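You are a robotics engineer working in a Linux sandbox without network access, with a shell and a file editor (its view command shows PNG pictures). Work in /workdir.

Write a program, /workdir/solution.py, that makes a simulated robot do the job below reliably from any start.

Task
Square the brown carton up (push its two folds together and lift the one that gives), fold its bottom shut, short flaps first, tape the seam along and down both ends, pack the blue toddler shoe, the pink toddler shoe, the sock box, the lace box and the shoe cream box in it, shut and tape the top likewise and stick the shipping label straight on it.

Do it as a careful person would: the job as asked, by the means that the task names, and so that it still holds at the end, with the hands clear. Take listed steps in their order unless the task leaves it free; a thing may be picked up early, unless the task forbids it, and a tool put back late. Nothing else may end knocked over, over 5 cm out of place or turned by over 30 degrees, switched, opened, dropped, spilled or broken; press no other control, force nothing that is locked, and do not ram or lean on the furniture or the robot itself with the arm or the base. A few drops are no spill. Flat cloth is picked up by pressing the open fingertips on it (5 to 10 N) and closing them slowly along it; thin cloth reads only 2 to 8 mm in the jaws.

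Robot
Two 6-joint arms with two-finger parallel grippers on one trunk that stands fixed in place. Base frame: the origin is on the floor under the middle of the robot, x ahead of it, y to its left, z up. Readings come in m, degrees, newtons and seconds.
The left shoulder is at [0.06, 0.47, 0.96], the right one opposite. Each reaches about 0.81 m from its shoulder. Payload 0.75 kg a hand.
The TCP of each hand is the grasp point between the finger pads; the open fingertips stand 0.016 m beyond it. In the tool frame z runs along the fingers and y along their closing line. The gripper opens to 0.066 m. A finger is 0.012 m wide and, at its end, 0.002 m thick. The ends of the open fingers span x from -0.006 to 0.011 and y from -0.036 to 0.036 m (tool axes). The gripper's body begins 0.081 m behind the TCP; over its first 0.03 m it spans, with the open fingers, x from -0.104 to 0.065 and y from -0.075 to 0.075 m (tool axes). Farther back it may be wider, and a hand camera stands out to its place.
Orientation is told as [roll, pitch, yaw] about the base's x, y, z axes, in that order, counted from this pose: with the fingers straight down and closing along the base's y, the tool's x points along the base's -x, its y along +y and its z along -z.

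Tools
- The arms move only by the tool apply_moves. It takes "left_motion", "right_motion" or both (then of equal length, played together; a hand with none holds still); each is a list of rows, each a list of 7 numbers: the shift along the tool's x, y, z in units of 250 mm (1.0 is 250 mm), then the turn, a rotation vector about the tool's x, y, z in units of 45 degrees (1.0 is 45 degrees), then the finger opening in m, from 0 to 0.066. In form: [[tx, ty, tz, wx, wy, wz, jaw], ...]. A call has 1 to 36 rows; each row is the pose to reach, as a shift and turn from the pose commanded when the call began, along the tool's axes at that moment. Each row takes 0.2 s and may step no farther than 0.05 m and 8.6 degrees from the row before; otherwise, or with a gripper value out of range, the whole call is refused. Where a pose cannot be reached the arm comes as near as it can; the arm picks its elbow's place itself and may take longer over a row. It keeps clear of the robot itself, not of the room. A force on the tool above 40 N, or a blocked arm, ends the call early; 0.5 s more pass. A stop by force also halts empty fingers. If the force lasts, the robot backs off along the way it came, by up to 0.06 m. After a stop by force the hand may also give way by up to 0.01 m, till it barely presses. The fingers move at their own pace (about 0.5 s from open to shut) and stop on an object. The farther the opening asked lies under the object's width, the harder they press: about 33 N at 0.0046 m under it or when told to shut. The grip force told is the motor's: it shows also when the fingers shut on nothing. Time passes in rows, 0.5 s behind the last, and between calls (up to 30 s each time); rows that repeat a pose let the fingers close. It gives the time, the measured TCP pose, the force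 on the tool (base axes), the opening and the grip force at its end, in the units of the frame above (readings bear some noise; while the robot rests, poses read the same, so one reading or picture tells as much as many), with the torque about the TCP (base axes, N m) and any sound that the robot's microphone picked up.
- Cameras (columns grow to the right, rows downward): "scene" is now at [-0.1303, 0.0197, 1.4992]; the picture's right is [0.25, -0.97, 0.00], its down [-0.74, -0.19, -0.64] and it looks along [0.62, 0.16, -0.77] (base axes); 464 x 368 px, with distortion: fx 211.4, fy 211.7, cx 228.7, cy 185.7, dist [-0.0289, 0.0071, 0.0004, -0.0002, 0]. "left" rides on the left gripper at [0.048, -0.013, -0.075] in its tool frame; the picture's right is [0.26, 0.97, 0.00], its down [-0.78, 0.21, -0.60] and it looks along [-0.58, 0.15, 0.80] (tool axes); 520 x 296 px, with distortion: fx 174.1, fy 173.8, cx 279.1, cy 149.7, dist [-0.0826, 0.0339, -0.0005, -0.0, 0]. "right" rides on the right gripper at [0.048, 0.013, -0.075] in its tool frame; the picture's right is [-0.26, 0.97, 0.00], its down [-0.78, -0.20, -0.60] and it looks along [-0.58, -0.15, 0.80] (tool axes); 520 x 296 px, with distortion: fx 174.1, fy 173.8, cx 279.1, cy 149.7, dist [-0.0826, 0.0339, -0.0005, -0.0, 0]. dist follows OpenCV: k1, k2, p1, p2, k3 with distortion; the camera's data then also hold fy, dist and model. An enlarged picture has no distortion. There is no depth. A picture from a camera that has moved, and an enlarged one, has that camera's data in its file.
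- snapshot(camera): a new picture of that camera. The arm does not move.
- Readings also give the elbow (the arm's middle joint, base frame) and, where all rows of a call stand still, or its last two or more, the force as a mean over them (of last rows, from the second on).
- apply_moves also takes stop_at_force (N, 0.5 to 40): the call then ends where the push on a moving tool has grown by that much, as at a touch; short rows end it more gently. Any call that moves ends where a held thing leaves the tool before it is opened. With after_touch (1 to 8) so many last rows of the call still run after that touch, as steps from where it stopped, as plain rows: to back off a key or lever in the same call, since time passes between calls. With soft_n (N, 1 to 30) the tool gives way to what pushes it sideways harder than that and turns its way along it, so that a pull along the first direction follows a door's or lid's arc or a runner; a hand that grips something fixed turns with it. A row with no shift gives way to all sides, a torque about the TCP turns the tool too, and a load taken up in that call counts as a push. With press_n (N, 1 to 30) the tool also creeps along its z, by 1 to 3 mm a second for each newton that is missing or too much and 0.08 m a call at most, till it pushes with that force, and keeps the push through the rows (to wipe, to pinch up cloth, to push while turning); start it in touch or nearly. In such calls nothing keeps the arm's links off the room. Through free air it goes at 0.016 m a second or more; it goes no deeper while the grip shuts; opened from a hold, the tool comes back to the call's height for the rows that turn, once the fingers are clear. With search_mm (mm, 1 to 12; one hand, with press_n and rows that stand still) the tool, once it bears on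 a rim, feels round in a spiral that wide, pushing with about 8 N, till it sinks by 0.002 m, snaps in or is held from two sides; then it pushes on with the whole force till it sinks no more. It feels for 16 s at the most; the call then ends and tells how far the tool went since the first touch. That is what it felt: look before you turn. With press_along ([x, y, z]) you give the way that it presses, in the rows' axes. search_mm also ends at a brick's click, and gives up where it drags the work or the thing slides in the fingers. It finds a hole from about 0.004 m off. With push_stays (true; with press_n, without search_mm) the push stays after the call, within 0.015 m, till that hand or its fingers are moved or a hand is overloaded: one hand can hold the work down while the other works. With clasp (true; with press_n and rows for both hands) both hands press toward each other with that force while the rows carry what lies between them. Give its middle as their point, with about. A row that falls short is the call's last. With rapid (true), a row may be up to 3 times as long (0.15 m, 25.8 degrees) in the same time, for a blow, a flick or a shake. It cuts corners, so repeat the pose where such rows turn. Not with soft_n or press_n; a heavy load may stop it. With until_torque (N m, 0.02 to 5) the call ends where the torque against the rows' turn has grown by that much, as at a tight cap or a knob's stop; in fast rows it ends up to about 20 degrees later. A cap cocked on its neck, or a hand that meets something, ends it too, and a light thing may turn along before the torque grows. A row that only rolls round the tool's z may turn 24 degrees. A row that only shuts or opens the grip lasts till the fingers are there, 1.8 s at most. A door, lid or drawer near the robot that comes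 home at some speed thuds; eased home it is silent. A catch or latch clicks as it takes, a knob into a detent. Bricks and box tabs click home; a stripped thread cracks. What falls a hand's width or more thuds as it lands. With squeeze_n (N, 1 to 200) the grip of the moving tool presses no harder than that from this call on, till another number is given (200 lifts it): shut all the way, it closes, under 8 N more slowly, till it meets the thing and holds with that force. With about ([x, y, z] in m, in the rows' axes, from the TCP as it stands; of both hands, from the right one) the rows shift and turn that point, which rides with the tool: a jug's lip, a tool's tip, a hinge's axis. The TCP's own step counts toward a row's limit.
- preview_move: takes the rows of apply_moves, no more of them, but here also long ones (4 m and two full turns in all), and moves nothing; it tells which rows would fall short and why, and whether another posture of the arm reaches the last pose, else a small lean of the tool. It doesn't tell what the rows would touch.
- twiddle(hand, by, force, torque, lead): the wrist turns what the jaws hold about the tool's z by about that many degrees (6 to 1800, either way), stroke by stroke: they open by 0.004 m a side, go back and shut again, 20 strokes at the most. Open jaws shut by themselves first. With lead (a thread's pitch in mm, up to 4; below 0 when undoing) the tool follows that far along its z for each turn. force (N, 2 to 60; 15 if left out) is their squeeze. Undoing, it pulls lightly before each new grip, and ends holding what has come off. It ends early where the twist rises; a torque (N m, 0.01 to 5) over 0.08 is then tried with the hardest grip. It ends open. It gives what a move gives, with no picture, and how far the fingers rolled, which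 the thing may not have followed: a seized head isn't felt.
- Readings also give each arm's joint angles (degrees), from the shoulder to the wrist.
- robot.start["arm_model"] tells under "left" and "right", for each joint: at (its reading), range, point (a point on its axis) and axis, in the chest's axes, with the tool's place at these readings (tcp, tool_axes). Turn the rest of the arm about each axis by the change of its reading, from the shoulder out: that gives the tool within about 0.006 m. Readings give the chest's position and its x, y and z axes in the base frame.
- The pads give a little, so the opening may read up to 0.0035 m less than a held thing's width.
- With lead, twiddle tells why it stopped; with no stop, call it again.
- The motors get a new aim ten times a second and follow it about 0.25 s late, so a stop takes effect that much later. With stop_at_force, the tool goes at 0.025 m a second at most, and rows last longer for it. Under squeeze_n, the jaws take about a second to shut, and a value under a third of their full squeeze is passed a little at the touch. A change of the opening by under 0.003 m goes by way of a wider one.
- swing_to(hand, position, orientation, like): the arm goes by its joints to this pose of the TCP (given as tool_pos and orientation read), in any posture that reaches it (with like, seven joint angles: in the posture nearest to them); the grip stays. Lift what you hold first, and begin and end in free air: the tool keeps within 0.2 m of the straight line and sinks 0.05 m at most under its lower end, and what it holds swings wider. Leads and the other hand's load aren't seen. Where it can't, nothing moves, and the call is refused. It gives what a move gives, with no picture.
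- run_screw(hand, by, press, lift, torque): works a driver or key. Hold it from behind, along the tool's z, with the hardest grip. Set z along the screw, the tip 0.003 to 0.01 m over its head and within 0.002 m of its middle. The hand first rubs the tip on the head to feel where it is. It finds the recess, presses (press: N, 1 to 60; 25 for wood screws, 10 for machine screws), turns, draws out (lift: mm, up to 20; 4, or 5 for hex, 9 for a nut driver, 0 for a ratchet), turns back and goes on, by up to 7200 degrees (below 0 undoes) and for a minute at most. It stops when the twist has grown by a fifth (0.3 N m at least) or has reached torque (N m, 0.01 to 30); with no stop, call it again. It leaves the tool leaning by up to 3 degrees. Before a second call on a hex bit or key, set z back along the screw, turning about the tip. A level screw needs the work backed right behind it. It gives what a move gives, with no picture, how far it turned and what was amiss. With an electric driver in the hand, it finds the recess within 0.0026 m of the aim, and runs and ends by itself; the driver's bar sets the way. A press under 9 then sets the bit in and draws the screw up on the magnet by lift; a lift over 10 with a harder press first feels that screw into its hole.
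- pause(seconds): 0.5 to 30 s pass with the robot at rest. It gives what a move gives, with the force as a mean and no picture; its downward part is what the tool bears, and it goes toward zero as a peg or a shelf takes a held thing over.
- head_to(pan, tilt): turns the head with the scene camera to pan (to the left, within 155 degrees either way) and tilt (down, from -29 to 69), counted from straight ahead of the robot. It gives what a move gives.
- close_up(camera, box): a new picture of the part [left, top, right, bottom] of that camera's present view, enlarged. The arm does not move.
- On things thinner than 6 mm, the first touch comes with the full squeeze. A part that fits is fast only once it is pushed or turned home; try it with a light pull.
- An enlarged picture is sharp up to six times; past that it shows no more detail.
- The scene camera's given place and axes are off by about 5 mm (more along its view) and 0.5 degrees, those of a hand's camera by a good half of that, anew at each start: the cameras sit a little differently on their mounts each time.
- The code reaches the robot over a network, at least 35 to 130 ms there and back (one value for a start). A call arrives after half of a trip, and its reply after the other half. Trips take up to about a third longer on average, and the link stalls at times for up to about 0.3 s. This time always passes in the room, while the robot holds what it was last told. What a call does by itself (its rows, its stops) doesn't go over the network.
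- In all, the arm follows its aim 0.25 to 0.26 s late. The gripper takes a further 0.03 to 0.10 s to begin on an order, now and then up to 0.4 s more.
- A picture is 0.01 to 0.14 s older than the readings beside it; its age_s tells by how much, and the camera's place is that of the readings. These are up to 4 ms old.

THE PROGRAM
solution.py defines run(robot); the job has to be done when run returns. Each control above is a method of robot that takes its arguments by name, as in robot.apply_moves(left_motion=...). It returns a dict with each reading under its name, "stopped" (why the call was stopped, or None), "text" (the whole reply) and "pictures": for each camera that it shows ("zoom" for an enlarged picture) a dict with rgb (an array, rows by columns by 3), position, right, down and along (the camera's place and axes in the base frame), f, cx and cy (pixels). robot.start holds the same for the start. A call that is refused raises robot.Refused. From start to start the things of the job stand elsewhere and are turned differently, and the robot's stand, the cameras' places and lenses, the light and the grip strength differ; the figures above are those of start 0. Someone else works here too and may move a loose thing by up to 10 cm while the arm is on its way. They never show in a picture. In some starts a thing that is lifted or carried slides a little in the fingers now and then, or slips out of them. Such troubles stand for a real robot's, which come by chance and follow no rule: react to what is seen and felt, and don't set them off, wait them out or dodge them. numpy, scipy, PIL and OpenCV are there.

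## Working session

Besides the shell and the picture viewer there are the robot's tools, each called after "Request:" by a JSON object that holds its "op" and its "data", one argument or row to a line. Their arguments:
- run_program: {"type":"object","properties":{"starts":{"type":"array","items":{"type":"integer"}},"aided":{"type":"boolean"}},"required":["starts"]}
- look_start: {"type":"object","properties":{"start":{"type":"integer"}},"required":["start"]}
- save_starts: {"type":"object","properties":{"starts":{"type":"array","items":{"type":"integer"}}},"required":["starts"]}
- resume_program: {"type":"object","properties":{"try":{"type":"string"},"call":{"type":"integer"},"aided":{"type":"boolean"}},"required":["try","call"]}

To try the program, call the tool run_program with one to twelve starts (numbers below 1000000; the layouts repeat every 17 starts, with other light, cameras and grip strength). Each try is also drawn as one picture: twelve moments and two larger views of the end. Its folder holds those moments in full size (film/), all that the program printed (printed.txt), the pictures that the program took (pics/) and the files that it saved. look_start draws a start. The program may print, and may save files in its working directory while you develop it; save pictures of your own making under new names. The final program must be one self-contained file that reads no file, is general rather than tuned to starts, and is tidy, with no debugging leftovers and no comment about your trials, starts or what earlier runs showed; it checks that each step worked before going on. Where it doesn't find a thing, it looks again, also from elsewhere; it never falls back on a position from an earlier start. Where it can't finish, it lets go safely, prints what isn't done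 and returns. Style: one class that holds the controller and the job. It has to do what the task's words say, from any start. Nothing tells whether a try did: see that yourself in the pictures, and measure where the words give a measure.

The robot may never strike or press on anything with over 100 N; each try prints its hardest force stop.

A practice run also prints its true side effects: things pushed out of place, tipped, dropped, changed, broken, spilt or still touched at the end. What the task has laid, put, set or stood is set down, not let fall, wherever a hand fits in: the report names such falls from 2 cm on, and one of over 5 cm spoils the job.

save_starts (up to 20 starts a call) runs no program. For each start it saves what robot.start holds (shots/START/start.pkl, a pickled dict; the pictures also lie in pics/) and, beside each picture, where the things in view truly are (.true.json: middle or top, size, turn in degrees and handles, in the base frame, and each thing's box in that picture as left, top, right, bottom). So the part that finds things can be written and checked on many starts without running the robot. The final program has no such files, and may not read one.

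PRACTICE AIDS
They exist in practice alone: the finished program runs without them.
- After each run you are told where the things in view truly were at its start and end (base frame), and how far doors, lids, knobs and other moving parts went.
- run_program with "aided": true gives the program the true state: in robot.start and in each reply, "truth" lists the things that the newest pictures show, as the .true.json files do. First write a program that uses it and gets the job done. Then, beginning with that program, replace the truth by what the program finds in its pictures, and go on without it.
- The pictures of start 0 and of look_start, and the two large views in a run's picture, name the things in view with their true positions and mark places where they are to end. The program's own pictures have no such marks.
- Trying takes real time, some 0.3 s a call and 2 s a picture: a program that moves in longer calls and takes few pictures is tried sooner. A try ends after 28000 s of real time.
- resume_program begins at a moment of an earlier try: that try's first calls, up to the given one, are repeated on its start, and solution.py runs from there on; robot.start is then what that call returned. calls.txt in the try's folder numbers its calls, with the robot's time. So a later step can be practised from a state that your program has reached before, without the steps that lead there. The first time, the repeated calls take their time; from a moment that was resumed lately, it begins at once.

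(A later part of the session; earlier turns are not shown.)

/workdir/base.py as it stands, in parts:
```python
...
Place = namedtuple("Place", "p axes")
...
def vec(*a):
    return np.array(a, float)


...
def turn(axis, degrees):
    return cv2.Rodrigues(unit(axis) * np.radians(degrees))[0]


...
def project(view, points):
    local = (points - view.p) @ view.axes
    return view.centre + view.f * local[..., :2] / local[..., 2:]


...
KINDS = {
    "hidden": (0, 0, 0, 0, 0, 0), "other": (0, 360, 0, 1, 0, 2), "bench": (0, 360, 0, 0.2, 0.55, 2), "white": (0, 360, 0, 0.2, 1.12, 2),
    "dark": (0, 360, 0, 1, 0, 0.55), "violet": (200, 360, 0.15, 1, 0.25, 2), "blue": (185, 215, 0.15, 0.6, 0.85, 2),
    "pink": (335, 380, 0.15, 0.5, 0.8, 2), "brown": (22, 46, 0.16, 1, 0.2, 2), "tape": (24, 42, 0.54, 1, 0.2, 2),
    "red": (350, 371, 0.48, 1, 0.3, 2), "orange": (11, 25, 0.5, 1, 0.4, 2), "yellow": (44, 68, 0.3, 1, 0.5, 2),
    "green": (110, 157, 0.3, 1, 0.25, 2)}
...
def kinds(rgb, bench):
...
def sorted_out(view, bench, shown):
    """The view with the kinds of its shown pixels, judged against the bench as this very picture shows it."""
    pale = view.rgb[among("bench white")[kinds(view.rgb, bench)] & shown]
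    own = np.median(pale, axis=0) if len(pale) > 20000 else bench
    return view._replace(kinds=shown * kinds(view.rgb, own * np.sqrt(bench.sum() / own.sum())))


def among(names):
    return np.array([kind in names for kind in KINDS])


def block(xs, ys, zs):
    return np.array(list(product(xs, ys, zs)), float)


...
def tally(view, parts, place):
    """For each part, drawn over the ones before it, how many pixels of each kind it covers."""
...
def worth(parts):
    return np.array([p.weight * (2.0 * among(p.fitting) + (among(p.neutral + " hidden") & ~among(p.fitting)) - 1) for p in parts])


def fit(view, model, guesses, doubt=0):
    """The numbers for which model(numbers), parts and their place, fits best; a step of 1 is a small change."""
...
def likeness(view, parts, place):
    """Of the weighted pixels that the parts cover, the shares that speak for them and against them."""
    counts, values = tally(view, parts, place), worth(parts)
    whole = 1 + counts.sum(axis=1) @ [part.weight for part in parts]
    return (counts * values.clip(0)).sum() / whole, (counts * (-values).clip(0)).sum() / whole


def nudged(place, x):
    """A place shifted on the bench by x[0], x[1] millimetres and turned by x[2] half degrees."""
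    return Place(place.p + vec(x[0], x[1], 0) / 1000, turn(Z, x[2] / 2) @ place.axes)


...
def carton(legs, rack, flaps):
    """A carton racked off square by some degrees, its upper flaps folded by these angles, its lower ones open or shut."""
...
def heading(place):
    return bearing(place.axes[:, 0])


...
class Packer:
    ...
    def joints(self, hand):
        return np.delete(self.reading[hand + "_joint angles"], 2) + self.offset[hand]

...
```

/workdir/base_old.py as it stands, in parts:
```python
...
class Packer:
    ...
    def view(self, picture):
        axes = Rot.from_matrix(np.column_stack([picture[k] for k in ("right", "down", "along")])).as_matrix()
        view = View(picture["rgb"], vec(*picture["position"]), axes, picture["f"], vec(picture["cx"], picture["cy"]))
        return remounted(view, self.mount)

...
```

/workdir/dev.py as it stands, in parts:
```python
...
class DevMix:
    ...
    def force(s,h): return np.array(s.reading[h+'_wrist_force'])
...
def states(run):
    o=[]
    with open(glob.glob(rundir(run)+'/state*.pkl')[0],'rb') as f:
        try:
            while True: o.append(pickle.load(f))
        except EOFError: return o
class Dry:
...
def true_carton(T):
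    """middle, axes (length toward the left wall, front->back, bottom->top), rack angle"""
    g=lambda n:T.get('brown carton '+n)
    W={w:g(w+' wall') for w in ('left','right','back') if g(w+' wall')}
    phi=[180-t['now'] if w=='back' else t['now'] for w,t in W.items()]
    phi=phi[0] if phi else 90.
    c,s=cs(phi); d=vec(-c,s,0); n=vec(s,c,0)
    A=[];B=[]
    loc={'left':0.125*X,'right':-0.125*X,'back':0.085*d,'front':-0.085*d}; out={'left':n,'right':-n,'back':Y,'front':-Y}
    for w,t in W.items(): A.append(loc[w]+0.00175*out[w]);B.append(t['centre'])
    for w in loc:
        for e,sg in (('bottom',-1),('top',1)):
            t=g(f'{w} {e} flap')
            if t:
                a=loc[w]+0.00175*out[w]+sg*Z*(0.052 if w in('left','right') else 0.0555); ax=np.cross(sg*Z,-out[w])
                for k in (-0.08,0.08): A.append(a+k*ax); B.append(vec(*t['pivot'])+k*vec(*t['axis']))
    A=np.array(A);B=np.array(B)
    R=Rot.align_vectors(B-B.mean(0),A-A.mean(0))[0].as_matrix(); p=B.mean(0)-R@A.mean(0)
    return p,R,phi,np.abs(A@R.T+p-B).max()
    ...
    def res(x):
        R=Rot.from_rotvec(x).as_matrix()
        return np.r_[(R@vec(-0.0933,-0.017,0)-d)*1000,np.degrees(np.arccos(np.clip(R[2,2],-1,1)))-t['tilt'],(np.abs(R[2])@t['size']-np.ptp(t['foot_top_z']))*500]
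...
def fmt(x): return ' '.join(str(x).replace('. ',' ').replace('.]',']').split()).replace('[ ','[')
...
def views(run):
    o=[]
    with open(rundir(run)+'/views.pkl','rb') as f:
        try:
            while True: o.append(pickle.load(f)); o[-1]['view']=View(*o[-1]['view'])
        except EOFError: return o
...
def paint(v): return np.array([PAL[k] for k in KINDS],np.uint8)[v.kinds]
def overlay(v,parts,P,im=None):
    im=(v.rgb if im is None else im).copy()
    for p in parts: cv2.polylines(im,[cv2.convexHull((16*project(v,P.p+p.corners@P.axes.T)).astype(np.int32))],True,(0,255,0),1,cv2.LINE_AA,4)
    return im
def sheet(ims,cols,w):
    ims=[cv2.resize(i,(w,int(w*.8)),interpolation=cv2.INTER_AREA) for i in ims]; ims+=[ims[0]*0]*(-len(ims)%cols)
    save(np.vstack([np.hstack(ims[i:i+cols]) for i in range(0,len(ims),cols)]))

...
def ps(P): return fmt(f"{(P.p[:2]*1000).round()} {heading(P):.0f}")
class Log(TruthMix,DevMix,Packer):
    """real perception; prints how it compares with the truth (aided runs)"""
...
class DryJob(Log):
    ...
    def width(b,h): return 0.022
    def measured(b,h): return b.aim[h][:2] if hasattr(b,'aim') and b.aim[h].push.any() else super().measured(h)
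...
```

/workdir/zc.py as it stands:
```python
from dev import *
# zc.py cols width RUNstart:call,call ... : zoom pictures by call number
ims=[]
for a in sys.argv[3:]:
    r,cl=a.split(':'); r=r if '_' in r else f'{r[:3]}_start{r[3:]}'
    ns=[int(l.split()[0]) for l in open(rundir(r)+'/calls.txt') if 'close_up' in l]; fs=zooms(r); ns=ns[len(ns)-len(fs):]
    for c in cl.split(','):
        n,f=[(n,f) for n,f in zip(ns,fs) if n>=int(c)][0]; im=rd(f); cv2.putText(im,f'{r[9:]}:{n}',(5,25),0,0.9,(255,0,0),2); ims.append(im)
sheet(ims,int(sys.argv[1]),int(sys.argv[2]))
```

```bash
cd /workdir; for s in 109 112 105; do echo "-- $s"; awk '/^== 14/,0' runs/124_start$s/log.txt | grep -B3 -A6 FAIL | sed 's/tilt0 //; s/; the comm.*//; s/ box\[.* L e/ e/; s/7.5\[[^;]*;//g' | cut -c1-230 | head -26; done
```

```text
-- 109
-- 112
-- 105
```

```bash
cd /workdir; for s in 109 112 105; do echo "-- $s"; awk '/== 14/,0' runs/124_start$s/log.txt | grep -B3 -A6 FAIL | sed 's/tilt0 //; s/; the comm.*//; s/ box\[.* L e/ e/; s/7.5\[[^;]*;//g' | cut -c1-200 | head -24; done
```

```text
-- 109
[832] end L e[4 2 1] F[-2 4 -1] w22 roller[9 144 -57] lean90 side14 inhand[157 39 120] M0.40 w21.8
!! 833 heard snap
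held [149 32 119] true [148 46 120] 5
[840] FAIL ['seal:1542', 'lay_gun_down:1450', 'move:584']
[841] fail L e[1 0 -0] F[-3 -3 -4] w22 R e[4 -2 -3] F[-0 -1 -2] w0
Could not shut and tape its top: the left arm cannot follow its way
!! 853 heard thud
[861] strip [array([32., 33., 33., 33., 33., 34., 34., 35., 35., 35., 35., 35]), array([23., 24., 26]), array([26., 25., 25])] e[-2 0 -0] F[1 2 3] w66 R e[-0 -3 4] F[0 -0 -3] w66
== 15 @861
[903] FAIL ['<lambda>:1661', 'slide_gun:1398', 'find:260']
[904] fail L e[-0 3 5] F[0 -1 -1] w66 R e[4 0 1] F[0 -0 -1] w66
Could not put the tape gun back: the tape gun is nowhere to be seen
[956] FAIL ['<lambda>:1661', 'slide_gun:1398', 'find:260']
[957] fail L e[-1 0 6] F[1 0 -0] w66 R e[1 -1 -5] F[-1 -0 -0] w66
Could not put the tape gun back: the tape gun is nowhere to be seen
[1009] FAIL ['<lambda>:1661', 'slide_gun:1398', 'find:260']
[1010] fail L e[-1 0 4] F[0 1 -2] w66 R e[1 -1 -0] F[-0 -0 -0] w66
Could not put the tape gun back: the tape gun is nowhere to be seen
[1062] FAIL ['<lambda>:1661', 'slide_gun:1398', 'find:260']
[1063] fail L e[-3 -0 4] F[-1 1 -3] w66 R e[1 -0 -4] F[-0 -0 0] w66
Could not put the tape gun back: the tape gun is nowhere to be seen
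[1115] FAIL ['<lambda>:1661', 'slide_gun:1398', 'find:260']
[1116] fail L e[-3 1 6] F[-1 2 -1] w66 R e[2 2 -4] F[0 1 0] w66
Could not put the tape gun back: the tape gun is nowhere to be seen
-- 112
berr[1 -2]+1 !! 1011 left hand  row 8 (row 8: the arm can't take that pose from this posture; short by 0.006 m and 1.0 degrees)
[1013] level e[1 7 -2] F[-6 0 1] w0 R e[-5 3 3] F[-1 2 17] w0
[1015] long e[4 7 3] F[1 -0 19] w0 R e[-5 3 3] F[0 2 17] w0
[1016] FAIL ['seal:1537', 'shut:1333', 'move:584']
[1017] fail e[4 7 3] F[1 0 19] w0 R e[1 1 7] F[2 5 20] w66
Could not shut and tape its top: the left arm cannot follow its way
[1032] level e[1 1 -3] F[-4 2 2] w0 R e[-21 1 -5] F[3 7 0] w0
[1034] long e[3 -1 3] F[0 -1 20] w0 R e[-10 1 2] F[1 5 15] w0
[1037] held e[0 -1 -0] F[1 1 -2] w0 R e[0 -2 8] F[0 -0 19] w66
 glance [1 8] 0 [0.8 0.05]
-- 105
r [813] seek 0.005 e[-0 1 5] F[-2 0 -0] w22 roller[6 144 -46] lean91 side13 inhand[142 31 148] M0.34 w21.7
[816] seek 0.017 L e[0 0 2] F[-3 1 -2] w22 roller[18 144 -49] lean91 side13 inhand[141 30 147] M0.36 w21.7
[819] seek -0.007 L e[-0 -0 2] F[-3 1 -1] w22 roller[-5 144 -49] lean91 side13 inhand[142 31 147] M0.40 w21.7
[821] FAIL ['seal:1539', 'lay_strip:1517', 'press_on:1502']
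[822] fail e[0 1 4] F[-3 2 -1] w22 R e[4 1 3] F[1 1 22] w0
Could not shut and tape its top: the tape has left the seam
!! 827 heard snap
held [135 32 144] true [131 28 144] 2
!! 843 left hand  row 1 (row 1: the arm can't take that pose from this posture; short by 0.019 m and 6.0 degrees)
[843] FAIL ['seal:1537', 'shut:1322', 'fold_long_flaps:1266', 'move:587']
[844] fail e[0 0 0] F[0 -1 1] w0 R e[0 1 -3] F[0 -1 2] w0
Could not shut and tape its top: the left hand falls short in row 1 (row 1: the arm can't take that pose from this posture; short by 0.019 m and 6.0 degrees)
[859] level L e[-0 1 -3] F[-4 0 1] w0 R e[-20 2 -2] F[-1 -8 -0] w0
[861] long L e[-1 1 1] F[-1 -0 19] w0 R e[-3 2 5] F[-1 -0 19] w0
[864] held L e[1 2 0] F[1 1 -2] w0 R e[-0 1 4] F[1 4 18] w66
!! 865 left hand  row 6 (row 6: the arm can't take that pose from this posture; short by 0.016 m and 4.0 degrees)
```

```bash
cd /workdir; export OMP_NUM_THREADS=1; cat > jq.py <<'E'
from dev import *
r=sys.argv[1]; last=None
for n,d,rd_ in states(r):
    if int(sys.argv[2])<=n<=int(sys.argv[3]):
        b=Log.__new__(Log); b.__dict__.update(d); b.reading=rd_; h=sys.argv[4] if len(sys.argv)>4 else 'left'
        o=fmt(f"q{b.joints(h).round()} p{(b.measured(h)[0]*1000).round()} F{b.force(h).round()} w{b.width(h)*1000:.0f}")
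        if o.split('F')[0]!=last: print(n,o,rd_.get('heard',''))
        last=o.split('F')[0]
print(fmt(b.offset[h].round(1)),[ (k,ps(b.places[k])) for k in b.places if 'gun' in k])
E
python jq.py 124_start109 838 854; python jq.py 124_start112 1008 1017; python jq.py 124_start105 806 813;  python jq.py 124_start105 838 844; python jq.py 124_start105 864 866
```

```text
838 q[19 -26 122 -157 -37 164] p[394 307 1102] F[2 0 -7] w22 
840 q[-6 15 90 -169 -101 22] p[401 466 982] F[-4 -1 -4] w22 
843 q[-6 15 90 -169 -101 22] p[402 466 982] F[-5 -0 -5] w22 
844 q[-6 15 89 -169 -101 22] p[402 467 982] F[-4 -1 -5] w22 
846 q[10 -21 93 -40 35 4] p[480 476 1325] F[4 -1 -3] w22 
847 q[15 -34 94 0 80 -0] p[322 400 1237] F[2 0 -1] w22 
848 q[15 -34 94 0 81 -0] p[321 399 1237] F[2 -0 -1] w22 
849 q[15 -34 94 0 81 -0] p[320 398 1235] F[-0 -0 -3] w22 
853 q[14 25 87 22 73 -111] p[476 293 907] F[-5 0 -0] w66 thud
[1 -0.4 0.2 -3.8 0.6 0 ] [('tape gun', '[476 528] 28')]
1008 q[6 11 102 53 92 -54] p[380 275 1018] F[-1 -1 -2] w66 
1009 q[51 -28 144 -6 15 8] p[276 214 996] F[2 -3 -0] w0 
1010 q[51 -28 144 -7 15 8] p[276 215 995] F[3 -1 2] w0 
1011 q[52 -20 150 -8 -1 9] p[269 206 941] F[0 -0 1] w0 
1012 q[41 -4 139 -47 -7 42] p[353 189 923] F[-5 2 1] w0 
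1014 q[40 9 138 -19 -18 13] p[372 181 868] F[1 -1 19] w0 
[0 0.2 0.3 0.5 -0.7 0 ] [('tape gun', '[427 504] 25')]
806 q[29 -21 132 40 11 -20] p[399 252 1056] F[3 -2 2] w22 rip
807 q[15 -20 130 66 23 -48] p[427 298 1066] F[-4 -0 -4] w22 
808 q[15 -20 130 67 23 -49] p[428 297 1068] F[-3 1 -4] w22 
810 q[-23 36 119 98 86 -68] p[490 434 893] F[-3 -2 -2] w22 
811 q[-19 40 120 101 87 -71] p[483 409 871] F[4 4 -8] w22 rip
812 q[-19 47 117 102 88 -75] p[485 408 836] F[-1 1 -0] w22 
[0.1 0.8 -0.1 -3 3 0 ] [('tape gun', '[478 434] 17')]
838 q[16 -34 93 -0 80 1] p[318 397 1243] F[0 -1 -1] w54 
840 q[47 -28 144 6 15 -8] p[284 223 989] F[0 0 2] w0 
841 q[47 -28 144 6 15 -8] p[284 222 989] F[1 -1 3] w0 
842 q[48 -20 151 0 4 -3] p[275 234 923] F[-0 -0 2] w0 
843 q[48 -20 152 -1 4 -2] p[275 235 922] F[-0 -0 1] w0 
[0.1 0.8 -0.1 -3 3 0 ] [('tape gun', '[478 434] 17')]
864 q[46 -23 142 -155 -11 151] p[297 204 986] F[1 0 -2] w0 
865 q[41 -25 134 -133 3 130] p[371 211 1101] F[-1 -2 -1] w0 
866 q[14 -34 94 0 81 0] p[322 403 1239] F[0 -1 -3] w0 
[0.1 0.8 -0.1 -3 3 0 ] [('tape gun', '[478 434] 17')]
```

```bash
cd /workdir; export OMP_NUM_THREADS=1; awk '/== 4/,0' runs/124_start119/log.txt | cut -c1-200 | head -8; cat > t.py <<'E'
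from dev import *
V=[v for v in views('124_start119') if v['who']=='find_box']
print([v['n'] for v in V]); ims=[]
def fb(v,foldings):
    last=Place(*v['box']); legs=last.p[2]>0.9; view=v['view']; o=[]
    for folded in foldings:
        def model(x): return carton(legs,(-2 if legs else 2)+x[3]/2,2*x[4:]+folded),nudged(last,x)
        x=fit(view,model,[np.r_[s,np.zeros(5)] for s in block(*[[-50,0,50]]*3)],np.r_[0,0,0,1+np.mean(folded),np.ones(4)])
        o.append(((tally(view,*model(x))*worth(model(x)[0])).sum(),model(x),2*x[4:]+folded)); print(v['n'],folded,int(o[-1][0]),o[-1][2].round(),np.round(likeness(view,*model(x)),2))
    return max(o,key=lambda a:a[0])
for v in V[2:3]+V[4:5]:
    _,m,f=fb(v,(0,(50,0,50,0),(80,35,80,35),90)); ims+=[overlay(v['view'],*m),overlay(v['view'],*m,paint(v['view']))]
sheet(ims,4,400)
E
python t.py
```

```text
== 4 @592
berr[1 5]-0 berr[1 -0]-2 == 5 @605
berr[0 -4]-2 [-3 34 2 -1] [616] FAIL ['seal:1537', 'shut:1327', 'fold_all_flaps:1292', 'spread_long_flaps:1288', 'find_box:281', 'find_box:804']
[617] fail box[348 88 939] -41 tilt0 rack87 l-1 f-13 L e[-0 -2 2] F[1 -1 -2] w30 R e[3 -2 -6] F[2 1 3] w30
Could not shut and tape its bottom: the carton does not stand as it should
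[626] FAIL ['seal:1537', 'shut:1320', 'find_box:281', 'find_box:804']
[627] fail L e[2 -0 -3] F[-0 -1 -2] w60 R e[0 -1 -1] F[1 0 1] w60
Could not shut and tape its bottom: the carton does not stand as it should
[595, 605, 608, 616, 626, 636, 646, 656, 666]
608 0 30178 [-3. 34.  2. -1.] [0.81 0.13]
608 (50, 0, 50, 0) 29561 [ 0. 34. 79.  7.] [0.81 0.14]
608 (80, 35, 80, 35) 26032 [84. 50. 90. 31.] [0.8  0.14]
608 90 25673 [95. 74. 94. 59.] [0.8  0.15]
626 0 30297 [-0. -8.  5.  1.] [0.77 0.19]
626 (50, 0, 50, 0) 30267 [ 1. -7. 52.  3.] [0.78 0.19]
626 (80, 35, 80, 35) 25565 [86.  1. 84. 35.] [0.76 0.21]
626 90 22308 [101.  75.  98.  51.] [0.76 0.19]
```

View /workdir/pics/a.png

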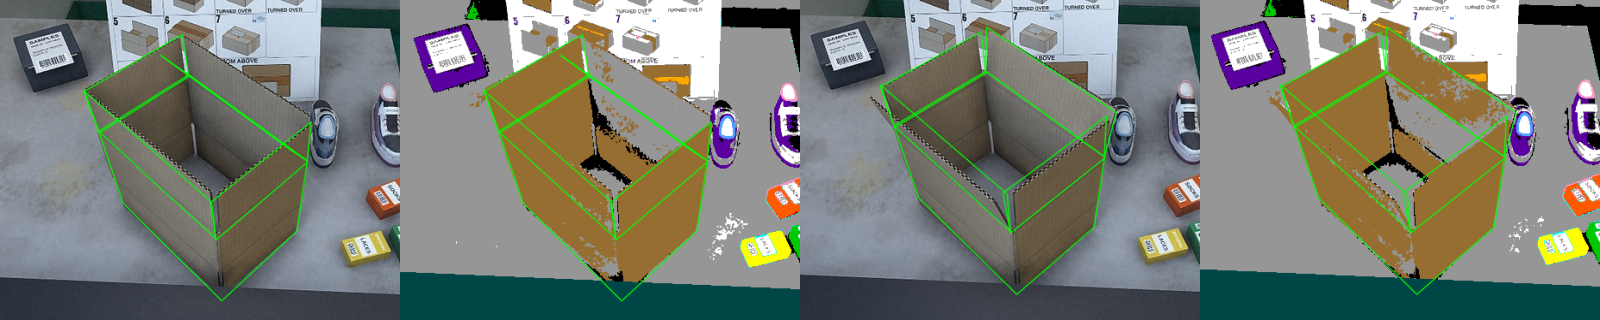

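```bash
cd /workdir; export OMP_NUM_THREADS=1; cat > t.py <<'E'
from dev import *
from multiprocessing import Pool
def one(r):
    try: V=[v for v in views(r) if v['who']=='find_box']; bench=states(r)[-1][1]['bench']
    except Exception: return []
    O=[]
    for v in V:
        T=v['truth']
        try: c,R,phi,_=true_carton(T)
        except Exception: continue
        e='top' if R[2,2]>0 else 'bottom'; fl=[t['now'] for n,t in T.items() if f'{e} flap' in n]
        if not fl or 15<max(fl) and min(fl)<80: continue
        folded=0 if max(fl)<15 else 90
        key=(e,folded)
        if sum(o[2]==key for o in O)>=(2 if folded==0 else 1): continue
        y=R[:,0]*np.sign(R[1,0]+R[0,0]); B=Place(c,turn(Z,np.degrees(np.arctan2(-y[0],y[1]))))
        last=Place(*v['box']); legs=last.p[2]>0.9; view=v['view']; res=[]
        warm=sorted_out(view._replace(rgb=view.rgb),bench,view.kinds>0)
        pale=view.rgb[among('bench white')[view.kinds]]; own=np.median(pale,axis=0); own=own*np.sqrt(bench.sum()/own.sum())
        dun=among('brown')[kinds(view.rgb,own*(0.955,1,1.045))]&among('bench')[view.kinds]
        for k in (None,'other','brown'):
            w=view if k is None else view._replace(kinds=np.where(dun,list(KINDS).index(k),view.kinds).astype(np.uint8))
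            def model(x): return carton(legs,(-2 if legs else 2)+x[3]/2,2*x[4:]+folded),nudged(last,x)
            x=fit(w,model,[np.zeros(8)],np.r_[0,0,0,1+np.mean(folded),np.ones(4)]); P=model(x)[1]
            res.append(np.r_[(B.axes.T@(P.p-B.p))[:2]*1000,heading(P)-heading(B),2*x[5],2*x[7],100*vec(*likeness(w,*model(x)))])
        O.append((r,v['n'],key,res))
    return O
R=[os.path.basename(d) for d in glob.glob('runs/12[24]_start*')]
O=sum(Pool(2).map(one,R),[])
for key in sorted({o[2] for o in O}):
    A=np.array([o[3] for o in O if o[2]==key]); print(key,len(A))
    for i in range(3): print('  ',fmt(A[:,i].mean(0).round(1)),fmt(A[:,i].std(0).round(1)[:3]),fmt(A[:,i].min(0).round()),fmt(A[:,i].max(0).round()))
E
time python t.py
```

```text
('bottom', 0) 30
   [1.1 1.2 -0.7 2.7 3 94.2 3.6] [3.8 3.3 0.7] [-9 -4 -2 -2 -1 82 1] [8 8 1 34 10 98 13]
   [1.1 1.2 -0.6 -0 3.2 93.5 2.1] [3.6 3.4 0.6] [-8 -5 -2 -3 -1 73 1] [8 9 1 3 12 98 4]
   [0.9 1 -0.4 -0.4 2.9 95.7 2.2] [3.6 3.4 0.6] [-9 -5 -2 -3 -4 89 1] [7 9 1 3 9 98 4]
('bottom', 90) 14
   [0.7 2.9 -1 1.7 4.3 86.4 2.5] [4.3 1.8 0.5] [-8 -0 -2 -13 3 85 2] [7 6 0 6 7 88 3]
   [0.7 3.1 -0.7 1.2 4.1 86.4 1.9] [4.2 2.1 0.5] [-8 -0 -2 -13 2 85 1] [7 7 -0 6 8 88 3]
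   [0.6 3.1 -0.5 -1.5 3.8 87 2 ] [4.1 2.3 0.5] [-8 -0 -1 -19 1 85 1] [6 8 1 5 10 88 3]
('top', 0) 28
   [2.2 2.3 0 1.5 4.3 96.4 1.9] [4.3 2.9 0.7] [-5 -2 -1 -2 1 85 1] [12 7 2 4 12 99 7]
   [2.1 2.2 0.1 1.1 3.9 96.1 1.2] [4.2 2.9 0.8] [-5 -2 -1 -2 1 85 0] [12 7 2 3 7 99 6]
   [1.9 2.1 0.2 0.7 4.2 96.9 1.4] [4.2 3 0.7] [-5 -3 -1 -2 1 87 0] [12 8 2 2 9 99 6]
('top', 90) 13
   [0.2 0.7 -0.1 4.4 2.6 87.3 1.4] [4.1 2.7 0.4] [-7 -3 -1 3 -1 86 1] [7 6 0 6 5 88 2]
   [0.2 0.8 -0.1 3.9 2.1 87.3 0.8] [4.1 2.6 0.4] [-8 -3 -1 3 0 86 0] [7 6 0 7 4 88 1]
   [0.3 1 -0.2 -0.8 1.7 87.9 0.8] [4.3 2.8 0.4] [-8 -3 -1 -19 -3 87 0] [7 6 0 5 4 89 1]
real	0m24.186s
user	0m32.853s
sys	0m2.384s
```

```bash
cd /workdir; export OMP_NUM_THREADS=1; for d in runs/1[012]*_start*; do [ -f $d/log.txt ] && awk -v d=${d#runs/} '/== [0-9]+ @/{match($0,/== [0-9]+/);h=substr($0,RSTART+3,RLENGTH-3)} /\] pick/{p=$3" "$4} /left the tool|thud|slipped|swivelled/{s=$0; sub(/.*(STOP|!!)/,"",s); gsub(/stopped in row|the held thing|; the comm.*|Could not|in the fingers/,"",s); print d,"step",h,(h==1||h>7&&h<13?p:""),substr(s,1,60)}' $d/log.txt; done; python - <<'E'
from dev import *
V=[v for v in views('124_start112') if 747<v['n']<800 and 'blue toddler shoe' in v['truth']]
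print([(v['n'],v['who']) for v in V][:14],V[0]['truth']['blue toddler shoe'])
c=vec(*V[0]['truth']['blue toddler shoe']['centre']); ims=[]
for v in V:
    w=v['view']; u=project(w,c); r=0.13*w.f/np.linalg.norm(c-w.p)
    if 0<u[0]<w.rgb.shape[1] and 0<u[1]<w.rgb.shape[0]: ims.append((r,cv2.getRectSubPix(w.rgb,(int(2.5*r),int(2*r)),tuple(map(float,u))),v['n'],w.p[2]))
print([(int(a[0]),a[2],round(a[3],1)) for a in ims]); sheet([a[1] for a in ims[:2]+ims[-2:]],4,380)
E
```

```text
115_start102 step 2   361 heard thud
115_start106 step 2   355  9 (right hand):  left the tool
115_start106 step 2   square the carton up:  9 (right hand):  left the tool
115_start109 step 5   580 heard thud
116_start109 step 5   397  19 (left hand):  left the tool
116_start109 step 5   shut and tape its bottom:  19 (left hand):  left the tool
122_start102 step 1 pink shoe  281  12 (right hand):  left the tool
122_start102 step 1 pink shoe  281 heard thud
122_start102 step 1 pink shoe  make room on the bench:  12 (right hand):  left the tool
122_start102 step 1 pink shoe  342  8 (right hand):  left the tool
122_start102 step 1 pink shoe  make room on the bench:  8 (right hand):  left the tool
122_start111 step 17   767  5 (left hand):  left the tool
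122_start111 step 17   stick the label on:  5 (left hand):  left the tool
123_start102 step 1 blue shoe  make room on the bench: the blue shoe has swivelled 
123_start102 step 1 blue shoe  make room on the bench: the blue shoe has swivelled 
123_start102 step 9   899  9 (right hand):  left the tool
123_start102 step 9   pack the pink shoe:  9 (right hand):  left the tool
123_start102 step 9   pack the pink shoe: the pink shoe has swivelled 
123_start102 step 14   1139  1 (left hand):  left the tool
123_start102 step 14   shut and tape its top:  1 (left hand):  left the tool
123_start114 step 5   458 heard thud
124_start105 step 1 blue shoe  make room on the bench: the blue shoe has swivelled 
124_start105 step 1 blue shoe  200  16 (right hand):  left the tool
124_start105 step 1 blue shoe  make room on the bench: the blue shoe has swivelled 
124_start109 step 14   853 heard thud
124_start112 step 8   747  13 (right hand):  left the tool
124_start112 step 8   747 heard thud
124_start112 step 8   pack the blue shoe:  13 (right hand):  left the tool
124_start112 step 9   pack the pink shoe: the pink shoe has swivelled 
124_start115 step 14   963 heard thud
124_start119 step 1 blue shoe  make room on the bench: the blue shoe has swivelled 
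[(757, 'find'), (760, 'find'), (761, 'find'), (762, 'find'), (763, 'find'), (764, 'find'), (765, 'find'), (766, 'find'), (767, 'find'), (768, 'find'), (772, 'find'), (774, 'find'), (780, 'find'), (782, 'find')] {'name': 'blue toddler shoe', 'centre': [0.532, -0.033, 0.765], 'size': [0.16, 0.061, 0.083], 'yaw': -166.0, 'tilt': 103, 'foot_top_z': [0.721, 0.808]}
[(70, 761, np.float64(1.5)), (71, 762, np.float64(1.5)), (113, 765, np.float64(1.5)), (114, 766, np.float64(1.5)), (114, 767, np.float64(1.5)), (224, 768, np.float64(1.5)), (44, 772, np.float64(1.1)), (139, 774, np.float64(1.1)), (34, 780, np.float64(1.1)), (47, 788, np.float64(1.1)), (54, 796, np.float64(1.1)), (141, 798, np.float64(1.1))]
```

View /workdir/pics/a.png

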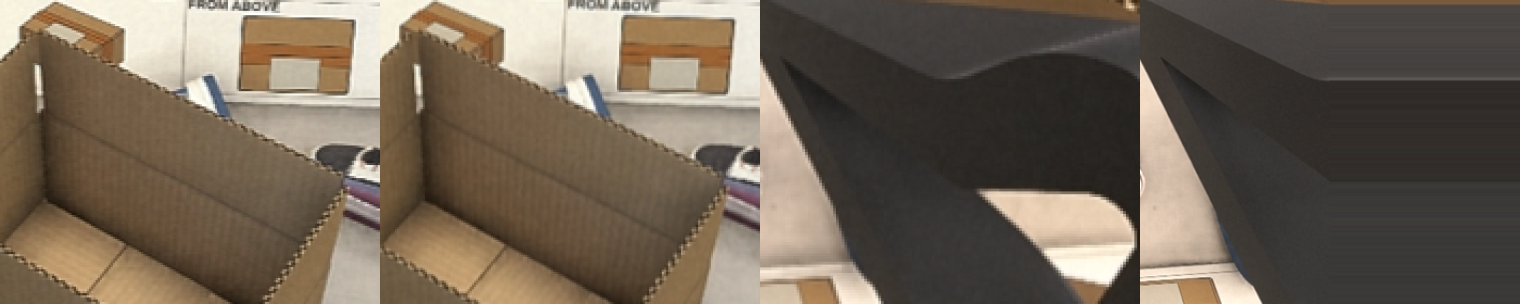

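```bash
cd /workdir; for d in runs/12[234]_start*; do awk -v d=${d#runs/} '/\] floor/{f=$0; sub(/.*R e/,"",f); sub(/ w.*/,"",f); g=$0; sub(/.*floor /,"",g); sub(/\].*/,"]",g)} /\] taken/{t=$0; sub(/.*R e/,"",t); sub(/ w.*/,"",t); u=$0; sub(/.*taken /,"",u); sub(/\].*/,"]",u)} /\] opened/{match($0,/rack[0-9]+/); print d,g,f,"|",u,t,substr($0,RSTART,RLENGTH)}' $d/log.txt | sed 's/_start/_/; s/0\.00//g' | head -4; done; for s in 110 112; do awk '/== 5/,/== 6/' runs/124_start$s/log.txt | grep -B1 -A2 STOP | sed 's/tilt0 //; s/; the comm.*//' | cut -c1-190 | head -4; done
```

```text
122_102 [-2 1] [0 7 12] F[-2 -8 9] | [-1 1] [3 3 5] F[1 -13 4] rack45
122_105 [-3 -0 ] [1 2 5] F[-3 -7 8] | [-2 -0 ] [2 3 1] F[1 -12 1] rack44
122_107 [-1 0 ] [2 3 3] F[-3 -6 10] | [-1 1] [6 0 0] F[-1 -16 1] rack2
122_107 [-1 1] [-1 -1 2] F[-3 -5 11] | [0 2] [1 -0 -1] F[-2 -14 6] rack2
122_107 [-1 -1] [0 -1 2] F[-4 -6 13] | [-1 0 ] [1 -1 -0] F[-3 -17 6] rack2
122_107 [-2 -1] [4 -2 2] F[-3 -6 11] | [-2 0 ] [3 1 -1] F[1 -12 -0] rack2
122_108 [-1 -1] [4 1 6] F[-3 -8 9] | [-0 -1] [-0 2 2] F[-0 -15 4] rack46
122_110 [1 3] [2 1 6] F[-5 -9 10] | [2 3] [3 1 3] F[-2 -17 7] rack44
122_111 [-2 1] [0 0 4] F[-3 -6 8] | [-2 1] [0 2 0] F[-2 -15 4] rack44
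122_114 [0 3] [1 2 6] F[-4 -9 11] | [0 3] [1 1 1] F[-1 -18 6] rack2
122_114 [1 2] [2 1 3] F[-4 -6 8] | [2 2] [3 2 1] F[-0 -15 4] rack2
122_114 [1 2] [2 1 3] F[-4 -5 8] | [1 3] [3 1 1] F[1 -15 6] rack2
122_114 [0 2] [1 1 3] F[-4 -5 9] | [1 3] [1 1 0] F[-2 -15 5] rack2
122_116 [1 3] [3 2 6] F[-5 -7 13] | [1 3] [0 3 0] F[-1 -15 4] rack44
123_102 [-2 1] [6 5 12] F[-2 -6 8] | [-2 1] [3 5 6] F[-1 -14 4] rack61
123_102 [-2 1] [0 1 6] F[-2 -7 8] | [-1 1] [-9 7 2] F[2 -9 2] rack30
123_107 [0 -0] [2 0 3] F[-3 -8 13] | [0 1] [2 1 -1] F[-1 -15 8] rack2
123_107 [-0 -1] [0 0 4] F[-3 -5 12] | [-0 -1] [2 -0 1] F[-3 -16 8] rack2
123_107 [-0 -1] [3 1 3] F[-4 -6 12] | [-0 -1] [7 -1 -0] F[-1 -14 4] rack62
123_107 [-1 -1] [2 -1 4] F[-5 -6 12] | [-1 -1] [-8 15 2] F[-1 -4 2] rack29
123_114 [0 3] [-1 2 6] F[-6 -9 11] | [0 3] [1 1 2] F[-1 -18 6] rack60
123_114 [1 4] [0 1 3] F[-4 -7 8] | [1 4] [-5 4 -0] F[-2 -12 3] rack33
124_103 [-1 -1] [3 3 6] F[-6 -7 10] | [0 -1] [-0 4 1] F[0 -13 1] rack44
124_105 [-3 -3] [5 2 4] F[-5 -7 9] | [-3 -3] [2 2 0] F[-3 -17 5] rack43
124_106 [-1 -1] [2 2 8] F[-5 -9 12] | [1 -1] [1 0 1] F[-3 -17 5] rack44
124_107 [-0 -2] [2 2 3] F[-4 -9 14] | [1 -2] [2 3 0] F[-0 -14 3] rack6
124_109 [1 3] [2 2 4] F[-4 -9 10] | [2 3] [1 1 0] F[-3 -17 6] rack43
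124_110 [1 3] [3 2 6] F[-5 -7 10] | [2 3] [0 0 -0] F[-3 -15 3] rack44
124_112 [-2 -3] [3 2 8] F[-6 -7 10] | [-1 -3] [6 1 6] F[-2 -17 5] rack2
124_112 [-2 -3] [5 2 8] F[-6 -9 12] | [-1 -3] [5 -3 3] F[-4 -22 7] rack2
124_112 [-2 -2] [-0 4 5] F[-3 -6 9] | [-0 -2] [6 -1 3] F[-2 -20 11] rack44
124_114 [0 0] [2 3 5] F[-6 -8 10] | [1 0 ] [1 1 0] F[-1 -16 4] rack44
124_115 [0 2] [4 1 5] F[-5 -5 10] | [0 2] [4 0 -0] F[-0 -13 1] rack44
124_118 [0 0] [7 -0 5] F[-5 -8 9] | [1 0 ] [5 0 0] F[-3 -15 3] rack45
124_119 [-3 0 ] [3 4 9] F[-3 -8 10] | [-3 0 ] [4 3 5] F[-2 -18 6] rack46
 glance [-1 -4] 2 [0.76 0.05]
STOP 390 stopped in row 4 (left hand): the force on the tool passed its limit at 46 N (the readings
[390] FAIL ['seal:1538', 'fetch_gun:1435', 'slide_gun:1409', 'move:587']
[391] fail box[343 95 938] -40 rack90 l90 r90 f88 b85 L e[0 0 0] F[1 0 8] w20 R e[0 0 0] F[1 -0 5] w66
 glance [-12 2] 1 [0.69 0.05]
STOP 573 stopped in row 3 (left hand): the force on the tool passed its limit at 40 N (the readings
[573] FAIL ['seal:1538', 'fetch_gun:1435', 'slide_gun:1409', 'move:587']
[574] fail box[340 99 938] -40 rack90 l90 r90 f89 b81 L e[0 0 0] F[5 2 -1] w20 R e[0 0 0] F[1 -1 4] w66
```

```bash
cd /workdir; export OMP_NUM_THREADS=1; python jq.py 124_start110 386 391;  python jq.py 124_start112 569 574; python - <<'E'
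from dev import *
for r,n in (('124_start110',390),('124_start112',573)):
    S=states(r); d=[s for s in S if s[0]==n][-1][1]; d2=[s for s in S if s[0]==n+8][-1][1]
    print(ps(d['gun_spot']),[(t['centre'],t['yaw']) for t in (d['seen']['red tape gun'],d2['seen']['red tape gun'])])
E
python zc.py 2 500 124110:391 124112:574
```

```text
386 q[-10 8 135 -0 37 8] p[335 521 808] F[1 1 2] w54 
388 q[-10 18 137 0 26 6] p[335 517 757] F[-1 -0 9] w54 
389 q[-9 18 137 1 26 6] p[335 512 756] F[-1 -3 10] w20 
390 q[-9 19 134 -0 31 8] p[337 513 757] F[1 -0 8] w20 
[0.5 -0.2 -0.1 -0.8 -1.3 0 ] [('tape gun', '[379 549] 16')]
569 q[-2 7 137 0 35 8] p[330 479 805] F[1 -0 2] w54 
571 q[-2 17 140 0 24 8] p[323 479 754] F[1 0 1] w54 
573 q[-1 18 137 0 26 8] p[334 477 754] F[5 -2 -1] w20 
[0 0.2 0.3 0.5 -0.7 0 ] [('tape gun', '[370 505] 10')]
[379 551] 18 [([0.373, 0.545, 0.769], 18.0), ([0.373, 0.545, 0.769], 18.0)]
[377 504] 10 [([0.387, 0.504, 0.769], 9.0), ([0.386, 0.504, 0.769], 9.0)]
```

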